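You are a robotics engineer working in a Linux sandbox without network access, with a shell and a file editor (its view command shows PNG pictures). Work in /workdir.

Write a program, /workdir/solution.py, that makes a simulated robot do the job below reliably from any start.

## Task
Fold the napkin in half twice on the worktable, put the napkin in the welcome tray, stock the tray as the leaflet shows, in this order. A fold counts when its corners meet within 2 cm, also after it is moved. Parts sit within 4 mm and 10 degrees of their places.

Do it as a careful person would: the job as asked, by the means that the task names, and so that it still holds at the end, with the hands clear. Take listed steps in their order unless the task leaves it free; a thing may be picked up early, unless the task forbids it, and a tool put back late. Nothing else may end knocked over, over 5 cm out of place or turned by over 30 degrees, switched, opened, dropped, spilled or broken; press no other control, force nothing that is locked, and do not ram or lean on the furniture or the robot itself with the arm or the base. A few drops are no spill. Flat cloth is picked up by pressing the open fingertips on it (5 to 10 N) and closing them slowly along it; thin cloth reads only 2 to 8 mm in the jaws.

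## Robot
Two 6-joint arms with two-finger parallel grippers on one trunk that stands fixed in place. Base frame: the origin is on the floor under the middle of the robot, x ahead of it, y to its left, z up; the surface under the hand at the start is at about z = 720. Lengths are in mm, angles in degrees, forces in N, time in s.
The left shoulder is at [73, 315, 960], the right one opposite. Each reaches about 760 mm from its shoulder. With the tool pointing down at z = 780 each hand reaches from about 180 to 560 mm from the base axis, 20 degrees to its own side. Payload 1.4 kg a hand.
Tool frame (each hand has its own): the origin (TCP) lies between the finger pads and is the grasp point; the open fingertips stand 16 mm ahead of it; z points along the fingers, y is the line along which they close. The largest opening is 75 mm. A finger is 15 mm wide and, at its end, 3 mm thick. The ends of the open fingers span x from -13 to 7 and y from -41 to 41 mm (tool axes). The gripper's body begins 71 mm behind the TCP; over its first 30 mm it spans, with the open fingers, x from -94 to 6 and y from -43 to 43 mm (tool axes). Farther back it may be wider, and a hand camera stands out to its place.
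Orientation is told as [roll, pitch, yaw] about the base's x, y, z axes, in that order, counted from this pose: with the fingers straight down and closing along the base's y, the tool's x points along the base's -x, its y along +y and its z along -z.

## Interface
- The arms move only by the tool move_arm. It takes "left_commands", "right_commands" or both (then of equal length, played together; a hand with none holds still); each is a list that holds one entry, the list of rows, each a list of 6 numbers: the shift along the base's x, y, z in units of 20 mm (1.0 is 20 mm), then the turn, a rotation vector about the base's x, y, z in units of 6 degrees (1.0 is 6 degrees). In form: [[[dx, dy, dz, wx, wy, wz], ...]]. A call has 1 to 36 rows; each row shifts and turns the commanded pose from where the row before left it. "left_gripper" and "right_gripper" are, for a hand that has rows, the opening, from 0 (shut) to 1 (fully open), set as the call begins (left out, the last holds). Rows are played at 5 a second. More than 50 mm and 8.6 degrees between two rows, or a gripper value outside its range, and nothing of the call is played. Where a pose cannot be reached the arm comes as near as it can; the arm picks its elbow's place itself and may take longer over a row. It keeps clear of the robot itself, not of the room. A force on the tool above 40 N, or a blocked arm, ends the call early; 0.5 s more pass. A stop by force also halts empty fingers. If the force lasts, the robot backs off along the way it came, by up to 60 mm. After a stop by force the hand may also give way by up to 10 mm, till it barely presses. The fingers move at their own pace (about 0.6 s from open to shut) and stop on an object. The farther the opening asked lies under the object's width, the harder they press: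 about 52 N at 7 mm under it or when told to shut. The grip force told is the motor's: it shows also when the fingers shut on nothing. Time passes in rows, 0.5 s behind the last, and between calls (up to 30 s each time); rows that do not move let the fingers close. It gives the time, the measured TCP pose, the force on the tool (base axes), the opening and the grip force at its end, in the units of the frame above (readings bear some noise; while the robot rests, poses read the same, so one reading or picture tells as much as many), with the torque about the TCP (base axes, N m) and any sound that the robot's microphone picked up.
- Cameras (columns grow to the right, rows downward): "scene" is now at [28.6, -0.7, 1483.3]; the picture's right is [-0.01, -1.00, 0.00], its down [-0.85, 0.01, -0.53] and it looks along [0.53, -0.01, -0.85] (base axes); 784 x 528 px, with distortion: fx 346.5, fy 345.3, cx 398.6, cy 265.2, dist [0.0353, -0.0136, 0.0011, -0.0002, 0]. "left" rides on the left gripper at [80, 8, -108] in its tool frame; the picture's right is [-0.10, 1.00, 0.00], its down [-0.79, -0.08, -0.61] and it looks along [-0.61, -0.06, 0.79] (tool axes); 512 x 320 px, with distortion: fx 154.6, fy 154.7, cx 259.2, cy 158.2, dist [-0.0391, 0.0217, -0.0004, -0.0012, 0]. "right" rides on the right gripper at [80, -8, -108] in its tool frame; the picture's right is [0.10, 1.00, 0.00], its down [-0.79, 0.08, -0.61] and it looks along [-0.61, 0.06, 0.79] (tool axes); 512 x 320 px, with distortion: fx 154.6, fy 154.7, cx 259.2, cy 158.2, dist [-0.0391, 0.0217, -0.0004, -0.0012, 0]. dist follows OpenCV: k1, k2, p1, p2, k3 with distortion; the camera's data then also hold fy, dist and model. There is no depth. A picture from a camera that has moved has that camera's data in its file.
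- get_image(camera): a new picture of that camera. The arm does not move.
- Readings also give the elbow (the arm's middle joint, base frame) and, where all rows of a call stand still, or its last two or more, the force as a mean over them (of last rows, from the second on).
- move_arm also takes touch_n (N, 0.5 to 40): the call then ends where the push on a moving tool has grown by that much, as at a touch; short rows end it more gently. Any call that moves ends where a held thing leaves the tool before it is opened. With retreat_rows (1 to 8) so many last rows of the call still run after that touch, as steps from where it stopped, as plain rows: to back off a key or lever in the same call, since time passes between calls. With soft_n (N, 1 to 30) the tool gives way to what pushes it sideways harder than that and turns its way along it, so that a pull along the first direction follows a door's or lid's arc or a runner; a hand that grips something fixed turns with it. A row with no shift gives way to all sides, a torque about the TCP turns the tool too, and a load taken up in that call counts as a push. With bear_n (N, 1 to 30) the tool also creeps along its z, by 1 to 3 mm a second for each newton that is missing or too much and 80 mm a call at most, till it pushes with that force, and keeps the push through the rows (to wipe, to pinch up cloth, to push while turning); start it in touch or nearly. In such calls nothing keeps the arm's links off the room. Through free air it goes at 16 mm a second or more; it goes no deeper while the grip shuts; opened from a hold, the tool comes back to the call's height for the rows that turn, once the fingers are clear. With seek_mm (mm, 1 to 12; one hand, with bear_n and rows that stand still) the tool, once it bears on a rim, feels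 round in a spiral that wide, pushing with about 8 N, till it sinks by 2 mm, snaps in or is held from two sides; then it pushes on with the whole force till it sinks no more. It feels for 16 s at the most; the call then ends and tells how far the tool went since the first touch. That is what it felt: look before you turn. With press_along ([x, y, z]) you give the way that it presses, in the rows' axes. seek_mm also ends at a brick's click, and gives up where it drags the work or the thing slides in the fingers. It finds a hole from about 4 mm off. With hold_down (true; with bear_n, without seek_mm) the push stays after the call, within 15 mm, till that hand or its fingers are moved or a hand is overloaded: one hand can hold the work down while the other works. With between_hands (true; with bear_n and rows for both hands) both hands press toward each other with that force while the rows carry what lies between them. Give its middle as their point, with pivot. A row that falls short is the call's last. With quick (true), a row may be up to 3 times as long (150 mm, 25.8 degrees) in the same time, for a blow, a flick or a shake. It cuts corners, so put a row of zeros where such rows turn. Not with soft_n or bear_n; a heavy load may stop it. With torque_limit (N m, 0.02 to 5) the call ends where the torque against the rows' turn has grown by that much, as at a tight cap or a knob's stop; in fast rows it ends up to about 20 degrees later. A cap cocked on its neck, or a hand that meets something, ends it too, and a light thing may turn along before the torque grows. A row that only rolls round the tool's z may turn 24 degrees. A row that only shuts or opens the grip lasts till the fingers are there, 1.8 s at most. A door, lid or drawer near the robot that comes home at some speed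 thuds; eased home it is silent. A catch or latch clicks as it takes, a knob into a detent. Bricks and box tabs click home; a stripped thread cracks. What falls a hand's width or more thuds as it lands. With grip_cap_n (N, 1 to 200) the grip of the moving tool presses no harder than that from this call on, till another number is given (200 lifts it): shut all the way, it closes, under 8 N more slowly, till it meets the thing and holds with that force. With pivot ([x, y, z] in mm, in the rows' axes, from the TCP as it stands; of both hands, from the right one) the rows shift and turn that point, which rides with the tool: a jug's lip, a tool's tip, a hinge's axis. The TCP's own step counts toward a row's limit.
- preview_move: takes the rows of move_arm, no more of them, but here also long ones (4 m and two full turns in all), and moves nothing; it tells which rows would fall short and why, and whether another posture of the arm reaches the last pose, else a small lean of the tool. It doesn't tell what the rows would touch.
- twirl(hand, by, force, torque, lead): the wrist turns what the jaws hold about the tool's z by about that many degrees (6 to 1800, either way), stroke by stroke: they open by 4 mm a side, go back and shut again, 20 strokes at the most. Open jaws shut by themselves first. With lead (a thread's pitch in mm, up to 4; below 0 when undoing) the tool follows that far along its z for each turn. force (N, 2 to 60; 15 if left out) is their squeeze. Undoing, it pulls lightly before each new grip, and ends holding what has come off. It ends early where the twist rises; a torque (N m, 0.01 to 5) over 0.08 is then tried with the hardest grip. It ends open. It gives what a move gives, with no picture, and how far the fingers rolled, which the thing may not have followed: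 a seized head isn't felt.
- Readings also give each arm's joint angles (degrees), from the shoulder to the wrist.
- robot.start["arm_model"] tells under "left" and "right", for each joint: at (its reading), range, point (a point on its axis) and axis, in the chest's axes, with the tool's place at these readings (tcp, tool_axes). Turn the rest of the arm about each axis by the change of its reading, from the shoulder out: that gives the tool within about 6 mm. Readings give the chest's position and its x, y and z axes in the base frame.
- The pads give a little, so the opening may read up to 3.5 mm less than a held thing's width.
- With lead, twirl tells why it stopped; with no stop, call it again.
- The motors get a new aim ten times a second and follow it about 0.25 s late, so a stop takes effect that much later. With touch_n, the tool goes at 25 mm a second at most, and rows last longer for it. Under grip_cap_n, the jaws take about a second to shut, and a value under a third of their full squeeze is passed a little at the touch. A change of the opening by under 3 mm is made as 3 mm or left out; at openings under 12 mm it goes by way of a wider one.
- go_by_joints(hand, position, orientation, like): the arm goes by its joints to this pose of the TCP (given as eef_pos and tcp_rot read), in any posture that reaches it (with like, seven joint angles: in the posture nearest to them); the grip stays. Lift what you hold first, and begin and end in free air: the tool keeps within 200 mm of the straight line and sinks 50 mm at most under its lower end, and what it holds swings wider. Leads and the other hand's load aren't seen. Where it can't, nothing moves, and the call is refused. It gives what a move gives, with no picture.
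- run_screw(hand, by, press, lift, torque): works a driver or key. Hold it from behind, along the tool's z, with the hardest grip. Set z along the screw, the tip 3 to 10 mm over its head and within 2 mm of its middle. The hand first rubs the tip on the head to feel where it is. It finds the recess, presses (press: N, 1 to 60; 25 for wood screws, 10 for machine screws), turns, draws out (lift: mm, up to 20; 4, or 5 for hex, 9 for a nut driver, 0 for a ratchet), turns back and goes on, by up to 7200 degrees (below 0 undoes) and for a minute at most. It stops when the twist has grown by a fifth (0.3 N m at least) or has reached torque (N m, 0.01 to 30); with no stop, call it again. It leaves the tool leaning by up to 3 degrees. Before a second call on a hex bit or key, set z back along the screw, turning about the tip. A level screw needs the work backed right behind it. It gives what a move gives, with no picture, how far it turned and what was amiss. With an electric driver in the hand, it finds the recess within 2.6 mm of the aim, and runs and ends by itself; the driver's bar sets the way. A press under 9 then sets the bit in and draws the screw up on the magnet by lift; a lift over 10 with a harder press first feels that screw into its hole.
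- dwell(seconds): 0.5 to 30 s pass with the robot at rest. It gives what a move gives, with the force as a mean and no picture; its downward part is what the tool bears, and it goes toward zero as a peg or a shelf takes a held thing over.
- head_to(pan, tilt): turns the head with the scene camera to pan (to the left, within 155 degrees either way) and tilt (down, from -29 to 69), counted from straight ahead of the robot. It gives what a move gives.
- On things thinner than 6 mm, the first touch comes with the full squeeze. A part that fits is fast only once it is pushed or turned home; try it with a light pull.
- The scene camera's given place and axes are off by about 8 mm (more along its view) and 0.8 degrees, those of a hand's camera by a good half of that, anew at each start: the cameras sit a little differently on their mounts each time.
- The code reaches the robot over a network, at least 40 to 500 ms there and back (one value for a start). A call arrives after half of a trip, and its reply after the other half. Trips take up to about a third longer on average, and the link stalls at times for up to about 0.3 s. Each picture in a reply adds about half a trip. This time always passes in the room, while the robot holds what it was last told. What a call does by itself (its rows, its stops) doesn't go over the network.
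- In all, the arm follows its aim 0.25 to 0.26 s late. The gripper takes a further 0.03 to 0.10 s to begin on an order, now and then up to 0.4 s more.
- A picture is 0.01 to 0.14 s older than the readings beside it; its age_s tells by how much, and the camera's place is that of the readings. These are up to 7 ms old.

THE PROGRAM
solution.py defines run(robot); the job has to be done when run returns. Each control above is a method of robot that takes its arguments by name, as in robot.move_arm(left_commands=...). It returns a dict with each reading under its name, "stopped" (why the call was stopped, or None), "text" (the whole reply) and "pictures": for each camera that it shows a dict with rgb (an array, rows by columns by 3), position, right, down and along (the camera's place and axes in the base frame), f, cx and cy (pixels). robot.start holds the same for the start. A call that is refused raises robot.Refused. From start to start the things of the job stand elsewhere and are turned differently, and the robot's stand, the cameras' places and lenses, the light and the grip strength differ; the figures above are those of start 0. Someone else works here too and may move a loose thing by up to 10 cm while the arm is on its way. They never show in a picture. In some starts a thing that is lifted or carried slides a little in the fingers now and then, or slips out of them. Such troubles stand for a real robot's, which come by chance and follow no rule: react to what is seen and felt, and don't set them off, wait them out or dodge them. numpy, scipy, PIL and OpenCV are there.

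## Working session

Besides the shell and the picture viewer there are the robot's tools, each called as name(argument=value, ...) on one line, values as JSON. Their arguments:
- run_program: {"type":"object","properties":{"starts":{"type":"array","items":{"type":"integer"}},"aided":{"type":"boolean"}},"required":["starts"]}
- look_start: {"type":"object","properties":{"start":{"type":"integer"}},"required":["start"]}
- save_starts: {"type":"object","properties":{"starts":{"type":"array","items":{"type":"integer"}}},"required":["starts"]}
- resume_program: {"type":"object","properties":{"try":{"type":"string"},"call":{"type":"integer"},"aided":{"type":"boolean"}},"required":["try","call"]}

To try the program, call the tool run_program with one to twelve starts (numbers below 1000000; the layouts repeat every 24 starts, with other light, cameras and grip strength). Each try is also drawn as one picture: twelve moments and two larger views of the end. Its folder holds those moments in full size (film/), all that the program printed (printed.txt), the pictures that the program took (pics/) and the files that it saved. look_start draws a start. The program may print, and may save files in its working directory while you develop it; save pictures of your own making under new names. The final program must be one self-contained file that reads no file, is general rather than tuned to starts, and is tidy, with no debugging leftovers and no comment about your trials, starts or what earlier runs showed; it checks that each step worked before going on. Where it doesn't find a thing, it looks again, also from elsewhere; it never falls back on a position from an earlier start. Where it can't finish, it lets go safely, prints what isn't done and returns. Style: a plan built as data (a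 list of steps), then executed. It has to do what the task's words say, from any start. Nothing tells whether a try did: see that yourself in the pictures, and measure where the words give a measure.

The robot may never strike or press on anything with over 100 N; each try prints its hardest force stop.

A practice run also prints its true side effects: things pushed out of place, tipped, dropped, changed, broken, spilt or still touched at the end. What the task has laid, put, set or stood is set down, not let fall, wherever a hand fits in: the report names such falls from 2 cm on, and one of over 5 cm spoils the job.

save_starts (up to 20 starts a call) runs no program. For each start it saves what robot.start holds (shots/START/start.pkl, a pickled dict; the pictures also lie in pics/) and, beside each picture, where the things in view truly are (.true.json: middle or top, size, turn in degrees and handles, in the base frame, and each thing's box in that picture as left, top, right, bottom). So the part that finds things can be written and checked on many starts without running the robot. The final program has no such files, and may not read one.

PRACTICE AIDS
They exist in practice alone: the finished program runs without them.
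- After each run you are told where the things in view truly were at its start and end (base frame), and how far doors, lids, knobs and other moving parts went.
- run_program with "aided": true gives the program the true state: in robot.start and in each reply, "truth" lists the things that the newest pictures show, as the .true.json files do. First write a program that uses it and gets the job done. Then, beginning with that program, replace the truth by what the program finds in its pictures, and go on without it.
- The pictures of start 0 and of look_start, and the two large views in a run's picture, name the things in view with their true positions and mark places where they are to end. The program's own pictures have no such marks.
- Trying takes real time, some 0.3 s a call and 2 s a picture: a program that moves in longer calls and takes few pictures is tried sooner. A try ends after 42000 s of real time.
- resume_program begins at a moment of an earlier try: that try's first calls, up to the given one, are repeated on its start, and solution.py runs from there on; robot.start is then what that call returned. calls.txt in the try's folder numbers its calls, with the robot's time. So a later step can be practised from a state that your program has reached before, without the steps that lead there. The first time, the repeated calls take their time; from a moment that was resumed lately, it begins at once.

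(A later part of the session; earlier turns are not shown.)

run_program(starts=[288,303,315,322,341,352,378,369,405,385,431,422], aided=true)

```text
start 288: the program ran to its end; ended at 641 s after 239 calls; force stops 0; side effects: none; picture: runs/058_start288/film.png
truly, at the start (base frame, mm): napkin middle [457.0, 40.0, 742.0], its own corners [[462.0, 38.0, 720.0], [503.0, -40.0, 725.0], [401.0, 6.0, 721.0], [464.0, 132.0, 721.0]], 20% lying open; worktable top [660.0, -5.0, 720.0], turned -90.0 degrees; welcome tray top [536.0, -276.0, 726.0], turned 166.0 degrees; welcome tray middle [521.0, -337.0, 734.0], turned 166.0 degrees; schnapps flask middle [333.0, 363.0, 790.0], turned -149.0 degrees; cranberry jam jar middle [661.0, 262.0, 740.0], turned -86.0 degrees; apricot jam jar middle [267.0, 301.0, 740.0], turned 87.0 degrees; little honey jar middle [602.0, 360.0, 753.0], turned -122.0 degrees; pewter cup middle [539.0, 404.0, 751.0], turned 52.0 degrees; pewter cup middle [424.0, 365.0, 751.0], turned -92.0 degrees; souvenir cow bell middle [422.0, 285.0, 757.0], turned -92.0 degrees; wooden heart middle [410.0, 481.0, 730.0], turned 179.0 degrees; pantry board middle [463.0, 324.0, 724.0], turned -92.0 degrees
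truly, at the end (base frame, mm): napkin middle [433.0, 9.0, 726.0], its own corners [[350.0, 66.0, 721.0], [377.0, 74.0, 721.0], [360.0, 68.0, 721.0], [358.0, 68.0, 728.0]], 25% lying open; worktable top [660.0, -5.0, 720.0], turned -90.0 degrees; welcome tray top [536.0, -276.0, 726.0], turned 166.0 degrees; welcome tray middle [521.0, -337.0, 734.0], turned 166.0 degrees; schnapps flask middle [333.0, 363.0, 790.0], turned -149.0 degrees; apricot jam jar middle [267.0, 301.0, 740.0], turned 87.0 degrees; little honey jar middle [602.0, 360.0, 753.0], turned -122.0 degrees; pewter cup middle [539.0, 404.0, 751.0], turned 52.0 degrees; pewter cup middle [424.0, 365.0, 751.0], turned -92.0 degrees; souvenir cow bell middle [422.0, 285.0, 757.0], turned -92.0 degrees; wooden heart middle [410.0, 481.0, 730.0], turned 179.0 degrees; pantry board middle [463.0, 324.0, 724.0], turned -92.0 degrees

start 303: the program ran to its end; ended at 535 s after 211 calls; force stops 0; side effects: none; picture: runs/058_start303/film.png
truly, at the start (base frame, mm): napkin middle [507.0, -60.0, 742.0], its own corners [[512.0, -62.0, 720.0], [553.0, -140.0, 725.0], [451.0, -94.0, 721.0], [514.0, 32.0, 721.0]], 20% lying open; worktable top [710.0, -105.0, 720.0], turned -90.0 degrees; welcome tray top [545.0, -476.0, 726.0], turned -4.0 degrees; welcome tray middle [549.0, -413.0, 734.0], turned -4.0 degrees; schnapps flask middle [635.0, 318.0, 790.0], turned -113.0 degrees; cranberry jam jar middle [474.0, 312.0, 753.0], turned -102.0 degrees; apricot jam jar middle [382.0, 152.0, 753.0], turned -159.0 degrees; little honey jar middle [563.0, 196.0, 753.0], turned -88.0 degrees; pewter cup middle [379.0, 249.0, 751.0], turned -171.0 degrees; pewter cup middle [551.0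, 310.0, 751.0], turned 51.0 degrees; souvenir cow bell middle [488.0, 194.0, 757.0], turned -88.0 degrees; wooden heart middle [405.0, 305.0, 759.0], turned -119.0 degrees
truly, at the end (base frame, mm): napkin middle [590.0, -14.0, 733.0], its own corners [[500.0, 45.0, 730.0], [579.0, -122.0, 721.0], [577.0, 121.0, 721.0], [559.0, -96.0, 729.0]], 23% lying open; worktable top [710.0, -105.0, 720.0], turned -90.0 degrees; welcome tray top [545.0, -476.0, 726.0], turned -4.0 degrees; welcome tray middle [549.0, -413.0, 734.0], turned -4.0 degrees; schnapps flask middle [635.0, 318.0, 790.0], turned -113.0 degrees; cranberry jam jar middle [474.0, 312.0, 753.0], turned -102.0 degrees; apricot jam jar middle [382.0, 152.0, 753.0], turned -159.0 degrees; little honey jar middle [563.0, 196.0, 753.0], turned -88.0 degrees; pewter cup middle [379.0, 249.0, 751.0], turned -171.0 degrees; pewter cup middle [551.0, 310.0, 751.0], turned 51.0 degrees; souvenir cow bell middle [488.0, 194.0, 757.0], turned -88.0 degrees; wooden heart middle [405.0, 305.0, 759.0], turned -119.0 degrees

start 315: the program ran to its end; ended at 764 s after 303 calls; force stops 0; side effects: none; picture: runs/058_start315/film.png
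truly, at the start (base frame, mm): napkin middle [457.0, 40.0, 742.0], its own corners [[462.0, 38.0, 720.0], [503.0, -40.0, 725.0], [401.0, 6.0, 721.0], [464.0, 132.0, 721.0]], 20% lying open; worktable top [660.0, -5.0, 720.0], turned -90.0 degrees; welcome tray top [536.0, -342.0, 726.0], turned 124.0 degrees; welcome tray middle [484.0, -378.0, 734.0], turned 124.0 degrees; schnapps flask middle [494.0, 492.0, 740.0], turned -1.0 degrees; cranberry jam jar middle [652.0, 255.0, 740.0], turned 93.0 degrees; apricot jam jar middle [351.0, 200.0, 740.0], turned 1.0 degrees; little honey jar middle [495.0, 290.0, 753.0], turned -90.0 degrees; pewter cup middle [495.0, 370.0, 751.0], turned -90.0 degrees; pewter cup middle [367.0, 412.0, 751.0], turned 123.0 degrees; souvenir cow bell middle [420.0, 290.0, 757.0], turned -90.0 degrees; wooden heart middle [280.0, 363.0, 730.0], turned 129.0 degrees; pantry board middle [460.0, 330.0, 724.0], turned -90.0 degrees
truly, at the end (base frame, mm): napkin middle [540.0, -342.0, 730.0], its own corners [[445.0, -318.0, 737.0], [460.0, -309.0, 739.0], [453.0, -315.0, 740.0], [464.0, -320.0, 730.0]], 26% lying open; worktable top [660.0, -5.0, 720.0], turned -90.0 degrees; welcome tray top [536.0, -342.0, 726.0], turned 124.0 degrees; welcome tray middle [484.0, -378.0, 734.0], turned 124.0 degrees; schnapps flask middle [494.0, 492.0, 740.0], turned -1.0 degrees; cranberry jam jar middle [652.0, 255.0, 740.0], turned 93.0 degrees; apricot jam jar middle [351.0, 200.0, 740.0], turned 1.0 degrees; little honey jar middle [495.0, 290.0, 753.0], turned -90.0 degrees; pewter cup middle [495.0, 370.0, 751.0], turned -90.0 degrees; pewter cup middle [367.0, 412.0, 751.0], turned 123.0 degrees; souvenir cow bell middle [420.0, 290.0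, 757.0], turned -90.0 degrees; wooden heart middle [280.0, 363.0, 730.0], turned 129.0 degrees

start 322: the program ran to its end; ended at 564 s after 208 calls; force stops 0; side effects: none; picture: runs/058_start322/film.png
truly, at the start (base frame, mm): napkin middle [507.0, -10.0, 742.0], its own corners [[512.0, -12.0, 720.0], [553.0, -90.0, 725.0], [451.0, -44.0, 721.0], [514.0, 82.0, 721.0]], 20% lying open; worktable top [710.0, -55.0, 720.0], turned -90.0 degrees; welcome tray top [593.0, -430.0, 726.0], turned 83.0 degrees; welcome tray middle [530.0, -422.0, 734.0], turned 83.0 degrees; schnapps flask middle [624.0, 436.0, 740.0], turned 179.0 degrees; cranberry jam jar middle [652.0, 237.0, 753.0], turned -150.0 degrees; apricot jam jar middle [380.0, 210.0, 753.0], turned -137.0 degrees; little honey jar middle [545.0, 240.0, 753.0], turned -90.0 degrees; pewter cup middle [712.0, 300.0, 736.0], turned -105.0 degrees; pewter cup middle [471.0, 343.0, 751.0], turned 57.0 degrees; souvenir cow bell middle [314.0, 311.0, 736.0], turned -90.0 degrees; wooden heart middle [353.0, 429.0, 730.0], turned -170.0 degrees; pantry board middle [510.0, 280.0, 724.0], turned -90.0 degrees
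truly, at the end (base frame, mm): napkin middle [514.0, -11.0, 724.0], its own corners [[654.0, -129.0, 721.0], [370.0, -153.0, 721.0], [383.0, 138.0, 727.0], [634.0, 129.0, 721.0]], 87% lying open; worktable top [710.0, -55.0, 720.0], turned -90.0 degrees; welcome tray top [593.0, -430.0, 726.0], turned 83.0 degrees; welcome tray middle [530.0, -422.0, 734.0], turned 83.0 degrees; cranberry jam jar middle [652.0, 237.0, 753.0], turned -150.0 degrees; apricot jam jar middle [380.0, 210.0, 753.0], turned -137.0 degrees; little honey jar middle [545.0, 240.0, 753.0], turned -90.0 degrees; pewter cup middle [712.0, 300.0, 736.0], turned -105.0 degrees; pewter cup middle [471.0, 343.0, 751.0], turned 57.0 degrees; souvenir cow bell middle [314.0, 311.0, 736.0], turned -90.0 degrees; pantry board middle [510.0, 280.0, 724.0], turned -90.0 degrees; welcome tray leaflet middle [798.0, -53.0, 853.0], turned -92.0 degrees

start 341: the program ran to its end; ended at 701 s after 265 calls; force stops 0; side effects: none; picture: runs/058_start341/film.png
truly, at the start (base frame, mm): napkin middle [457.0, 40.0, 742.0], its own corners [[462.0, 38.0, 720.0], [503.0, -40.0, 725.0], [401.0, 6.0, 721.0], [464.0, 132.0, 721.0]], 20% lying open; worktable top [660.0, -5.0, 720.0], turned -90.0 degrees; welcome tray top [485.0, -279.0, 726.0], turned 180.0 degrees; welcome tray middle [485.0, -342.0, 734.0], turned 180.0 degrees; schnapps flask middle [541.0, 495.0, 740.0], turned 1.0 degrees; cranberry jam jar middle [592.0, 264.0, 753.0], turned -176.0 degrees; apricot jam jar middle [258.0, 251.0, 739.0], turned 107.0 degrees; little honey jar middle [644.0, 383.0, 740.0], turned -89.0 degrees; pewter cup middle [487.0, 371.0, 751.0], turned -88.0 degrees; pewter cup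 middle [398.0, 463.0, 736.0], turned -8.0 degrees; souvenir cow bell middle [415.0, 288.0, 757.0], turned -88.0 degrees; wooden heart middle [311.0, 468.0, 730.0], turned 8.0 degrees; pantry board middle [454.0, 329.0, 724.0], turned -88.0 degrees; welcome tray leaflet middle [721.0, -66.0, 853.0], turned -89.0 degrees
truly, at the end (base frame, mm): napkin middle [451.0, 30.0, 723.0], its own corners [[320.0, -120.0, 734.0], [583.0, -84.0, 730.0], [595.0, 176.0, 721.0], [347.0, 133.0, 721.0]], 88% lying open; worktable top [660.0, -5.0, 720.0], turned -90.0 degrees; welcome tray top [485.0, -279.0, 726.0], turned 180.0 degrees; welcome tray middle [485.0, -342.0, 734.0], turned 180.0 degrees; schnapps flask middle [541.0, 495.0, 740.0], turned 1.0 degrees; cranberry jam jar middle [592.0, 264.0, 753.0], turned -176.0 degrees; apricot jam jar middle [258.0, 251.0, 739.0], turned 107.0 degrees; little honey jar middle [644.0, 383.0, 740.0], turned -89.0 degrees; pewter cup middle [487.0, 371.0, 751.0], turned -88.0 degrees; pewter cup middle [398.0, 463.0, 736.0], turned -8.0 degrees; souvenir cow bell middle [415.0, 288.0, 757.0], turned -88.0 degrees; wooden heart middle [311.0, 468.0, 730.0], turned 8.0 degrees

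start 352: the program ran to its end; ended at 604 s after 237 calls; force stops 0; side effects: none; picture: runs/058_start352/film.png
truly, at the start (base frame, mm): napkin middle [407.0, 40.0, 742.0], its own corners [[412.0, 38.0, 720.0], [453.0, -40.0, 725.0], [351.0, 6.0, 721.0], [414.0, 132.0, 721.0]], 20% lying open; worktable top [610.0, -5.0, 720.0], turned -90.0 degrees; welcome tray top [545.0, -390.0, 726.0], turned 104.0 degrees; welcome tray middle [483.0, -405.0, 734.0], turned 104.0 degrees; schnapps flask middle [539.0, 496.0, 740.0], turned 2.0 degrees; cranberry jam jar middle [551.0, 266.0, 753.0], turned 166.0 degrees; apricot jam jar middle [261.0, 265.0, 753.0], turned -21.0 degrees; little honey jar middle [445.0, 290.0, 753.0], turned -90.0 degrees; pewter cup middle [278.0, 411.0, 751.0], turned 143.0 degrees; pewter cup middle [370.0, 370.0, 751.0], turned -90.0 degrees; souvenir cow bell middle [370.0, 290.0, 757.0], turned -90.0 degrees; wooden heart middle [267.0, 329.0, 759.0], turned -140.0 degrees; pantry board middle [410.0, 330.0, 724.0], turned -90.0 degrees
truly, at the end (base frame, mm): napkin middle [459.0, -39.0, 728.0], its own corners [[393.0, -134.0, 722.0], [412.0, 38.0, 723.0], [406.0, 103.0, 721.0], [379.0, -115.0, 737.0]], 37% lying open; worktable top [610.0, -5.0, 720.0], turned -90.0 degrees; welcome tray top [545.0, -390.0, 726.0], turned 104.0 degrees; welcome tray middle [483.0, -405.0, 734.0], turned 104.0 degrees; schnapps flask middle [539.0, 496.0, 740.0], turned 2.0 degrees; cranberry jam jar middle [551.0, 266.0, 753.0], turned 166.0 degrees; apricot jam jar middle [261.0, 265.0, 753.0], turned -21.0 degrees; little honey jar middle [445.0, 290.0, 753.0], turned -90.0 degrees; pewter cup middle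 [278.0, 411.0, 751.0], turned 143.0 degrees; pewter cup middle [370.0, 370.0, 751.0], turned -90.0 degrees; souvenir cow bell middle [370.0, 290.0, 757.0], turned -90.0 degrees; wooden heart middle [267.0, 329.0, 759.0], turned -140.0 degrees

start 378: the program ran to its end; ended at 491 s after 194 calls; force stops 0; side effects: none; picture: runs/058_start378/film.png
truly, at the start (base frame, mm): napkin middle [457.0, 40.0, 742.0], its own corners [[462.0, 38.0, 720.0], [503.0, -40.0, 725.0], [401.0, 6.0, 721.0], [464.0, 132.0, 721.0]], 20% lying open; worktable top [660.0, -5.0, 720.0], turned -90.0 degrees; welcome tray top [477.0, -402.0, 726.0], turned 14.0 degrees; welcome tray middle [462.0, -341.0, 734.0], turned 14.0 degrees; schnapps flask middle [398.0, 492.0, 740.0], turned 4.0 degrees; cranberry jam jar middle [559.0, 401.0, 753.0], turned 155.0 degrees; apricot jam jar middle [326.0, 255.0, 753.0], turned -78.0 degrees; little honey jar middle [495.0, 294.0, 753.0], turned -88.0 degrees; pewter cup middle [492.0, 374.0, 751.0], turned -88.0 degrees; pewter cup middle [601.0, 328.0, 751.0], turned -132.0 degrees; souvenir cow bell middle [420.0, 291.0, 757.0], turned -88.0 degrees; wooden heart middle [339.0, 343.0, 759.0], turned 8.0 degrees; pantry board middle [458.0, 332.0, 724.0], turned -88.0 degrees
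truly, at the end (base frame, mm): napkin middle [402.0, 64.0, 724.0], its own corners [[538.0, 199.0, 736.0], [303.0, 169.0, 722.0], [268.0, -66.0, 734.0], [494.0, -33.0, 729.0]], 84% lying open; worktable top [660.0, -5.0, 720.0], turned -90.0 degrees; welcome tray top [477.0, -402.0, 726.0], turned 14.0 degrees; welcome tray middle [462.0, -341.0, 734.0], turned 14.0 degrees; schnapps flask middle [398.0, 492.0, 740.0], turned 4.0 degrees; cranberry jam jar middle [559.0, 401.0, 753.0], turned 155.0 degrees; apricot jam jar middle [326.0, 255.0, 753.0], turned -78.0 degrees; little honey jar middle [495.0, 294.0, 753.0], turned -88.0 degrees; pewter cup middle [492.0, 374.0, 751.0], turned -88.0 degrees; pewter cup middle [601.0, 328.0, 751.0], turned -132.0 degrees; souvenir cow bell middle [420.0, 291.0, 757.0], turned -88.0 degrees; wooden heart middle [339.0, 343.0, 759.0], turned 8.0 degrees

start 369: the program ran to its end; ended at 586 s after 215 calls; force stops 0; side effects: none; picture: runs/058_start369/film.png
truly, at the start (base frame, mm): napkin middle [507.0, -110.0, 742.0], its own corners [[512.0, -112.0, 720.0], [553.0, -190.0, 725.0], [451.0, -144.0, 721.0], [514.0, -18.0, 721.0]], 20% lying open; worktable top [710.0, -155.0, 720.0], turned -90.0 degrees; welcome tray top [520.0, -568.0, 726.0], turned -16.0 degrees; welcome tray middle [537.0, -507.0, 734.0], turned -16.0 degrees; schnapps flask middle [644.0, 270.0, 790.0], turned 3.0 degrees; cranberry jam jar middle [699.0, 158.0, 740.0], turned 92.0 degrees; apricot jam jar middle [399.0, 180.0, 753.0], turned -168.0 degrees; little honey jar middle [541.0, 152.0, 753.0], turned -90.0 degrees; pewter cup middle [548.0, 261.0, 751.0], turned -29.0 degrees; pewter cup middle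 [380.0, 58.0, 736.0], turned 178.0 degrees; souvenir cow bell middle [466.0, 153.0, 757.0], turned -90.0 degrees; wooden heart middle [369.0, 243.0, 759.0], turned 150.0 degrees; pantry board middle [507.0, 193.0, 724.0], turned -90.0 degrees
truly, at the end (base frame, mm): napkin middle [496.0, -85.0, 725.0], its own corners [[625.0, -217.0, 737.0], [372.0, -190.0, 730.0], [351.0, 5.0, 724.0], [616.0, -58.0, 734.0]], 71% lying open; worktable top [710.0, -155.0, 720.0], turned -90.0 degrees; welcome tray top [520.0, -568.0, 726.0], turned -16.0 degrees; welcome tray middle [537.0, -507.0, 734.0], turned -16.0 degrees; schnapps flask middle [644.0, 270.0, 790.0], turned 3.0 degrees; cranberry jam jar middle [699.0, 158.0, 740.0], turned 92.0 degrees; apricot jam jar middle [399.0, 180.0, 753.0], turned -168.0 degrees; little honey jar middle [541.0, 152.0, 753.0], turned -90.0 degrees; pewter cup middle [548.0, 261.0, 751.0], turned -29.0 degrees; pewter cup middle [380.0, 58.0, 736.0], turned 178.0 degrees; souvenir cow bell middle [466.0, 153.0, 757.0], turned -90.0 degrees; wooden heart middle [369.0, 243.0, 759.0], turned 150.0 degrees

start 405: the program ran to its end; ended at 584 s after 237 calls; force stops 0; side effects: none; picture: runs/058_start405/film.png
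truly, at the start (base frame, mm): napkin middle [457.0, 90.0, 742.0], its own corners [[462.0, 88.0, 720.0], [503.0, 10.0, 725.0], [401.0, 56.0, 721.0], [464.0, 182.0, 721.0]], 20% lying open; worktable top [660.0, 45.0, 720.0], turned -90.0 degrees; welcome tray top [414.0, -233.0, 726.0], turned -84.0 degrees; welcome tray middle [476.0, -227.0, 734.0], turned -84.0 degrees; schnapps flask middle [650.0, 537.0, 740.0], turned -29.0 degrees; cranberry jam jar middle [659.0, 307.0, 740.0], turned 88.0 degrees; apricot jam jar middle [350.0, 340.0, 753.0], turned -90.0 degrees; little honey jar middle [495.0, 340.0, 753.0], turned -90.0 degrees; pewter cup middle [505.0, 513.0, 736.0], turned -2.0 degrees; pewter cup middle [420.0, 420.0, 751.0], turned -90.0 degrees; souvenir cow bell middle [420.0, 340.0, 757.0], turned -90.0 degrees; wooden heart middle [328.0, 401.0, 759.0], turned -170.0 degrees; pantry board middle [460.0, 380.0, 724.0], turned -90.0 degrees
truly, at the end (base frame, mm): napkin middle [400.0, 116.0, 723.0], its own corners [[525.0, 273.0, 721.0], [259.0, 245.0, 725.0], [276.0, -42.0, 722.0], [531.0, 10.0, 746.0]], 90% lying open; worktable top [660.0, 45.0, 720.0], turned -90.0 degrees; welcome tray top [414.0, -233.0, 726.0], turned -84.0 degrees; welcome tray middle [476.0, -227.0, 734.0], turned -84.0 degrees; schnapps flask middle [650.0, 537.0, 740.0], turned -29.0 degrees; cranberry jam jar middle [659.0, 307.0, 740.0], turned 88.0 degrees; apricot jam jar middle [350.0, 340.0, 753.0], turned -90.0 degrees; little honey jar middle [495.0, 340.0, 753.0], turned -90.0 degrees; pewter cup middle [505.0, 513.0, 736.0], turned -2.0 degrees; pewter cup middle [420.0, 420.0, 751.0], turned -90.0 degrees; souvenir cow bell middle [420.0, 340.0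, 757.0], turned -90.0 degrees; wooden heart middle [328.0, 401.0, 759.0], turned -170.0 degrees; pantry board middle [460.0, 380.0, 724.0], turned -90.0 degrees

start 385: the program ran to its end; ended at 574 s after 225 calls; force stops 0; side effects: none; picture: runs/058_start385/film.png
truly, at the start (base frame, mm): napkin middle [457.0, -60.0, 742.0], its own corners [[462.0, -62.0, 720.0], [503.0, -140.0, 725.0], [401.0, -94.0, 721.0], [464.0, 32.0, 721.0]], 20% lying open; worktable top [660.0, -105.0, 720.0], turned -90.0 degrees; welcome tray top [431.0, -384.0, 726.0], turned -90.0 degrees; welcome tray middle [494.0, -384.0, 734.0], turned -90.0 degrees; schnapps flask middle [609.0, 392.0, 740.0], turned 180.0 degrees; cranberry jam jar middle [654.0, 196.0, 740.0], turned 95.0 degrees; apricot jam jar middle [322.0, 159.0, 753.0], turned 1.0 degrees; little honey jar middle [534.0, 312.0, 753.0], turned -153.0 degrees; pewter cup middle [360.0, 285.0, 751.0], turned 122.0 degrees; pewter cup middle [420.0, 270.0, 751.0], turned -90.0 degrees; souvenir cow bell middle [420.0, 190.0, 757.0], turned -90.0 degrees; wooden heart middle [369.0, 155.0, 759.0], turned 92.0 degrees; pantry board middle [460.0, 230.0, 724.0], turned -90.0 degrees
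truly, at the end (base frame, mm): napkin middle [507.0, -75.0, 728.0], its own corners [[485.0, -195.0, 721.0], [378.0, -27.0, 721.0], [582.0, 90.0, 721.0], [489.0, -141.0, 721.0]], 51% lying open; worktable top [660.0, -105.0, 720.0], turned -90.0 degrees; welcome tray top [431.0, -384.0, 726.0], turned -90.0 degrees; welcome tray middle [494.0, -384.0, 734.0], turned -90.0 degrees; schnapps flask middle [609.0, 392.0, 740.0], turned 180.0 degrees; cranberry jam jar middle [654.0, 196.0, 740.0], turned 95.0 degrees; apricot jam jar middle [322.0, 159.0, 753.0], turned 1.0 degrees; little honey jar middle [534.0, 312.0, 753.0], turned -153.0 degrees; pewter cup middle [360.0, 285.0, 751.0], turned 122.0 degrees; pewter cup middle [420.0, 270.0, 751.0], turned -90.0 degrees; souvenir cow bell middle [420.0, 190.0, 757.0], turned -90.0 degrees; wooden heart middle [369.0, 155.0, 759.0], turned 92.0 degrees

start 431: the program ran to its end; ended at 407 s after 163 calls; force stops 0; side effects: none; picture: runs/058_start431/film.png
truly, at the start (base frame, mm): napkin middle [457.0, -10.0, 742.0], its own corners [[462.0, -12.0, 720.0], [503.0, -90.0, 725.0], [401.0, -44.0, 721.0], [464.0, 82.0, 721.0]], 20% lying open; worktable top [660.0, -55.0, 720.0], turned -90.0 degrees; welcome tray top [659.0, -459.0, 726.0], turned 76.0 degrees; welcome tray middle [598.0, -443.0, 734.0], turned 76.0 degrees; schnapps flask middle [585.0, 361.0, 790.0], turned 56.0 degrees; cranberry jam jar middle [659.0, 256.0, 740.0], turned 86.0 degrees; apricot jam jar middle [326.0, 237.0, 753.0], turned -28.0 degrees; little honey jar middle [495.0, 240.0, 753.0], turned -90.0 degrees; pewter cup middle [495.0, 320.0, 751.0], turned -90.0 degrees; pewter cup middle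 [398.0, 348.0, 751.0], turned -89.0 degrees; souvenir cow bell middle [458.0, 421.0, 736.0], turned -5.0 degrees; wooden heart middle [340.0, 342.0, 759.0], turned 108.0 degrees; pantry board middle [460.0, 280.0, 724.0], turned -90.0 degrees
truly, at the end (base frame, mm): napkin middle [664.0, -453.0, 732.0], its own corners [[600.0, -370.0, 727.0], [618.0, -373.0, 730.0], [618.0, -376.0, 728.0], [613.0, -369.0, 727.0]], 26% lying open; worktable top [660.0, -55.0, 720.0], turned -90.0 degrees; welcome tray top [659.0, -459.0, 726.0], turned 76.0 degrees; welcome tray middle [598.0, -443.0, 734.0], turned 76.0 degrees; schnapps flask middle [585.0, 361.0, 790.0], turned 56.0 degrees; cranberry jam jar middle [659.0, 256.0, 740.0], turned 86.0 degrees; apricot jam jar middle [326.0, 237.0, 753.0], turned -28.0 degrees; little honey jar middle [495.0, 240.0, 753.0], turned -90.0 degrees; pewter cup middle [495.0, 320.0, 751.0], turned -90.0 degrees; pewter cup middle [398.0, 348.0, 751.0], turned -89.0 degrees; souvenir cow bell middle [458.0, 421.0, 736.0], turned -5.0 degrees; wooden heart middle [340.0, 342.0, 759.0], turned 108.0 degrees; welcome tray leaflet middle [771.0, -55.0, 853.0], turned -87.0 degrees
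truly, parts that move: yellow avalanche beacon mode dial turns from 0 (shut) to 120 (open) degrees: 0 at the start, 0 to 0 on the way, 0 at the end

start 422: the program ran to its end; ended at 616 s after 196 calls; force stops 0; side effects: none; picture: runs/058_start422/film.png
truly, at the start (base frame, mm): napkin middle [407.0, 90.0, 742.0], its own corners [[412.0, 88.0, 720.0], [453.0, 10.0, 725.0], [351.0, 56.0, 721.0], [414.0, 182.0, 721.0]], 20% lying open; worktable top [610.0, 45.0, 720.0], turned -90.0 degrees; welcome tray top [616.0, -349.0, 726.0], turned 78.0 degrees; welcome tray middle [554.0, -336.0, 734.0], turned 78.0 degrees; schnapps flask middle [561.0, 532.0, 740.0], turned -4.0 degrees; cranberry jam jar middle [539.0, 293.0, 753.0], turned -7.0 degrees; apricot jam jar middle [273.0, 306.0, 753.0], turned 5.0 degrees; little honey jar middle [439.0, 336.0, 753.0], turned -92.0 degrees; pewter cup middle [518.0, 502.0, 736.0], turned 0.0 degrees; pewter cup middle [367.0, 419.0, 751.0], turned -92.0 degrees; souvenir cow bell middle [265.0, 375.0, 757.0], turned -2.0 degrees; wooden heart middle [297.0, 422.0, 759.0], turned -92.0 degrees; pantry board middle [405.0, 378.0, 724.0], turned -92.0 degrees
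truly, at the end (base frame, mm): napkin middle [504.0, -12.0, 728.0], its own corners [[521.0, 144.0, 735.0], [466.0, -122.0, 741.0], [481.0, -147.0, 734.0], [513.0, 131.0, 735.0]], 28% lying open; worktable top [610.0, 45.0, 720.0], turned -90.0 degrees; welcome tray top [616.0, -349.0, 726.0], turned 78.0 degrees; welcome tray middle [554.0, -336.0, 734.0], turned 78.0 degrees; schnapps flask middle [561.0, 532.0, 740.0], turned -4.0 degrees; cranberry jam jar middle [539.0, 293.0, 753.0], turned -7.0 degrees; apricot jam jar middle [273.0, 306.0, 753.0], turned 5.0 degrees; little honey jar middle [439.0, 336.0, 753.0], turned -92.0 degrees; pewter cup middle [518.0, 502.0, 736.0], turned 0.0 degrees; pewter cup middle [367.0, 419.0, 751.0], turned -92.0 degrees; souvenir cow bell middle [265.0, 375.0, 757.0], turned -2.0 degrees; wooden heart middle [297.0, 422.0, 759.0], turned -92.0 degrees; pantry board middle [405.0, 378.0, 724.0], turned -92.0 degrees
```

```bash
cd /workdir; ls; ls dev dev/src; wc -l dev/src/*.py; ls runs | tail -15
```

```text
dev
pics
runs
shots
solution.py
start0
dev:
__pycache__
a.png
b.png
base.py
bot0.py
build.py
cl.py
cloths.pkl
edge.py
foldx.py
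fric.py
fric2.py
hs.py
kin0.py
m0.png
m1.png
m2.png
m3.png
mock.py
mont.py
o.txt
p_cal.py
p_d1.py
p_d2.py
p_d3.py
p_f2.py
p_fold.py
p_gt.py
p_k.py
p_lab.py
p_lab2.py
p_lab3.py
p_lab4.py
p_p1.py
p_pt.py
p_ridge.py
p_rv.py
p_sw.py
p_tn.py
reach.py
rect.py
reg.py
reg19.pkl
reg2.pkl
reg44.pkl
reg8.pkl
sm.sh
sm2.py
sol.py
sol_058.py
src
src_old1
src_old2
src_old3
src_old4
src_old5
t1.py
t10.py
t11.py
t12.py
t13.py
t14.py
t15.py
t16.py
t17.py
t18.py
t19.py
t2.py
t20.py
t21.py
t22.py
t23.py
t24.py
t25.py
t26.py
t27.py
t28.py
t29.py
t3.py
t30.py
t31.py
t32.py
t33.py
t34.py
t35.py
t36.py
t37.py
t38.py
t39.py
t4.py
t40.py
t41.py
t42.py
t43.py
t44.py
t45.py
t46.py
t47.py
t48.py
t5.py
t6.py
t7.py
t8.py
t9.py
tips.py
truth.txt
variants.txt
vw.py

dev/src:
a_geometry.py
b_table.py
c_arms.py
d_room.py
e_tray.py
g_cloth.py
k_hands.py
m_napkin.py
  216 dev/src/a_geometry.py
  159 dev/src/b_table.py
  344 dev/src/c_arms.py
   48 dev/src/d_room.py
   31 dev/src/e_tray.py
  158 dev/src/g_cloth.py
  122 dev/src/k_hands.py
  439 dev/src/m_napkin.py
 1517 total
057_start258
057_start260
057_start261
058_start288
058_start303
058_start315
058_start322
058_start341
058_start352
058_start369
058_start378
058_start385
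058_start405
058_start422
058_start431
```

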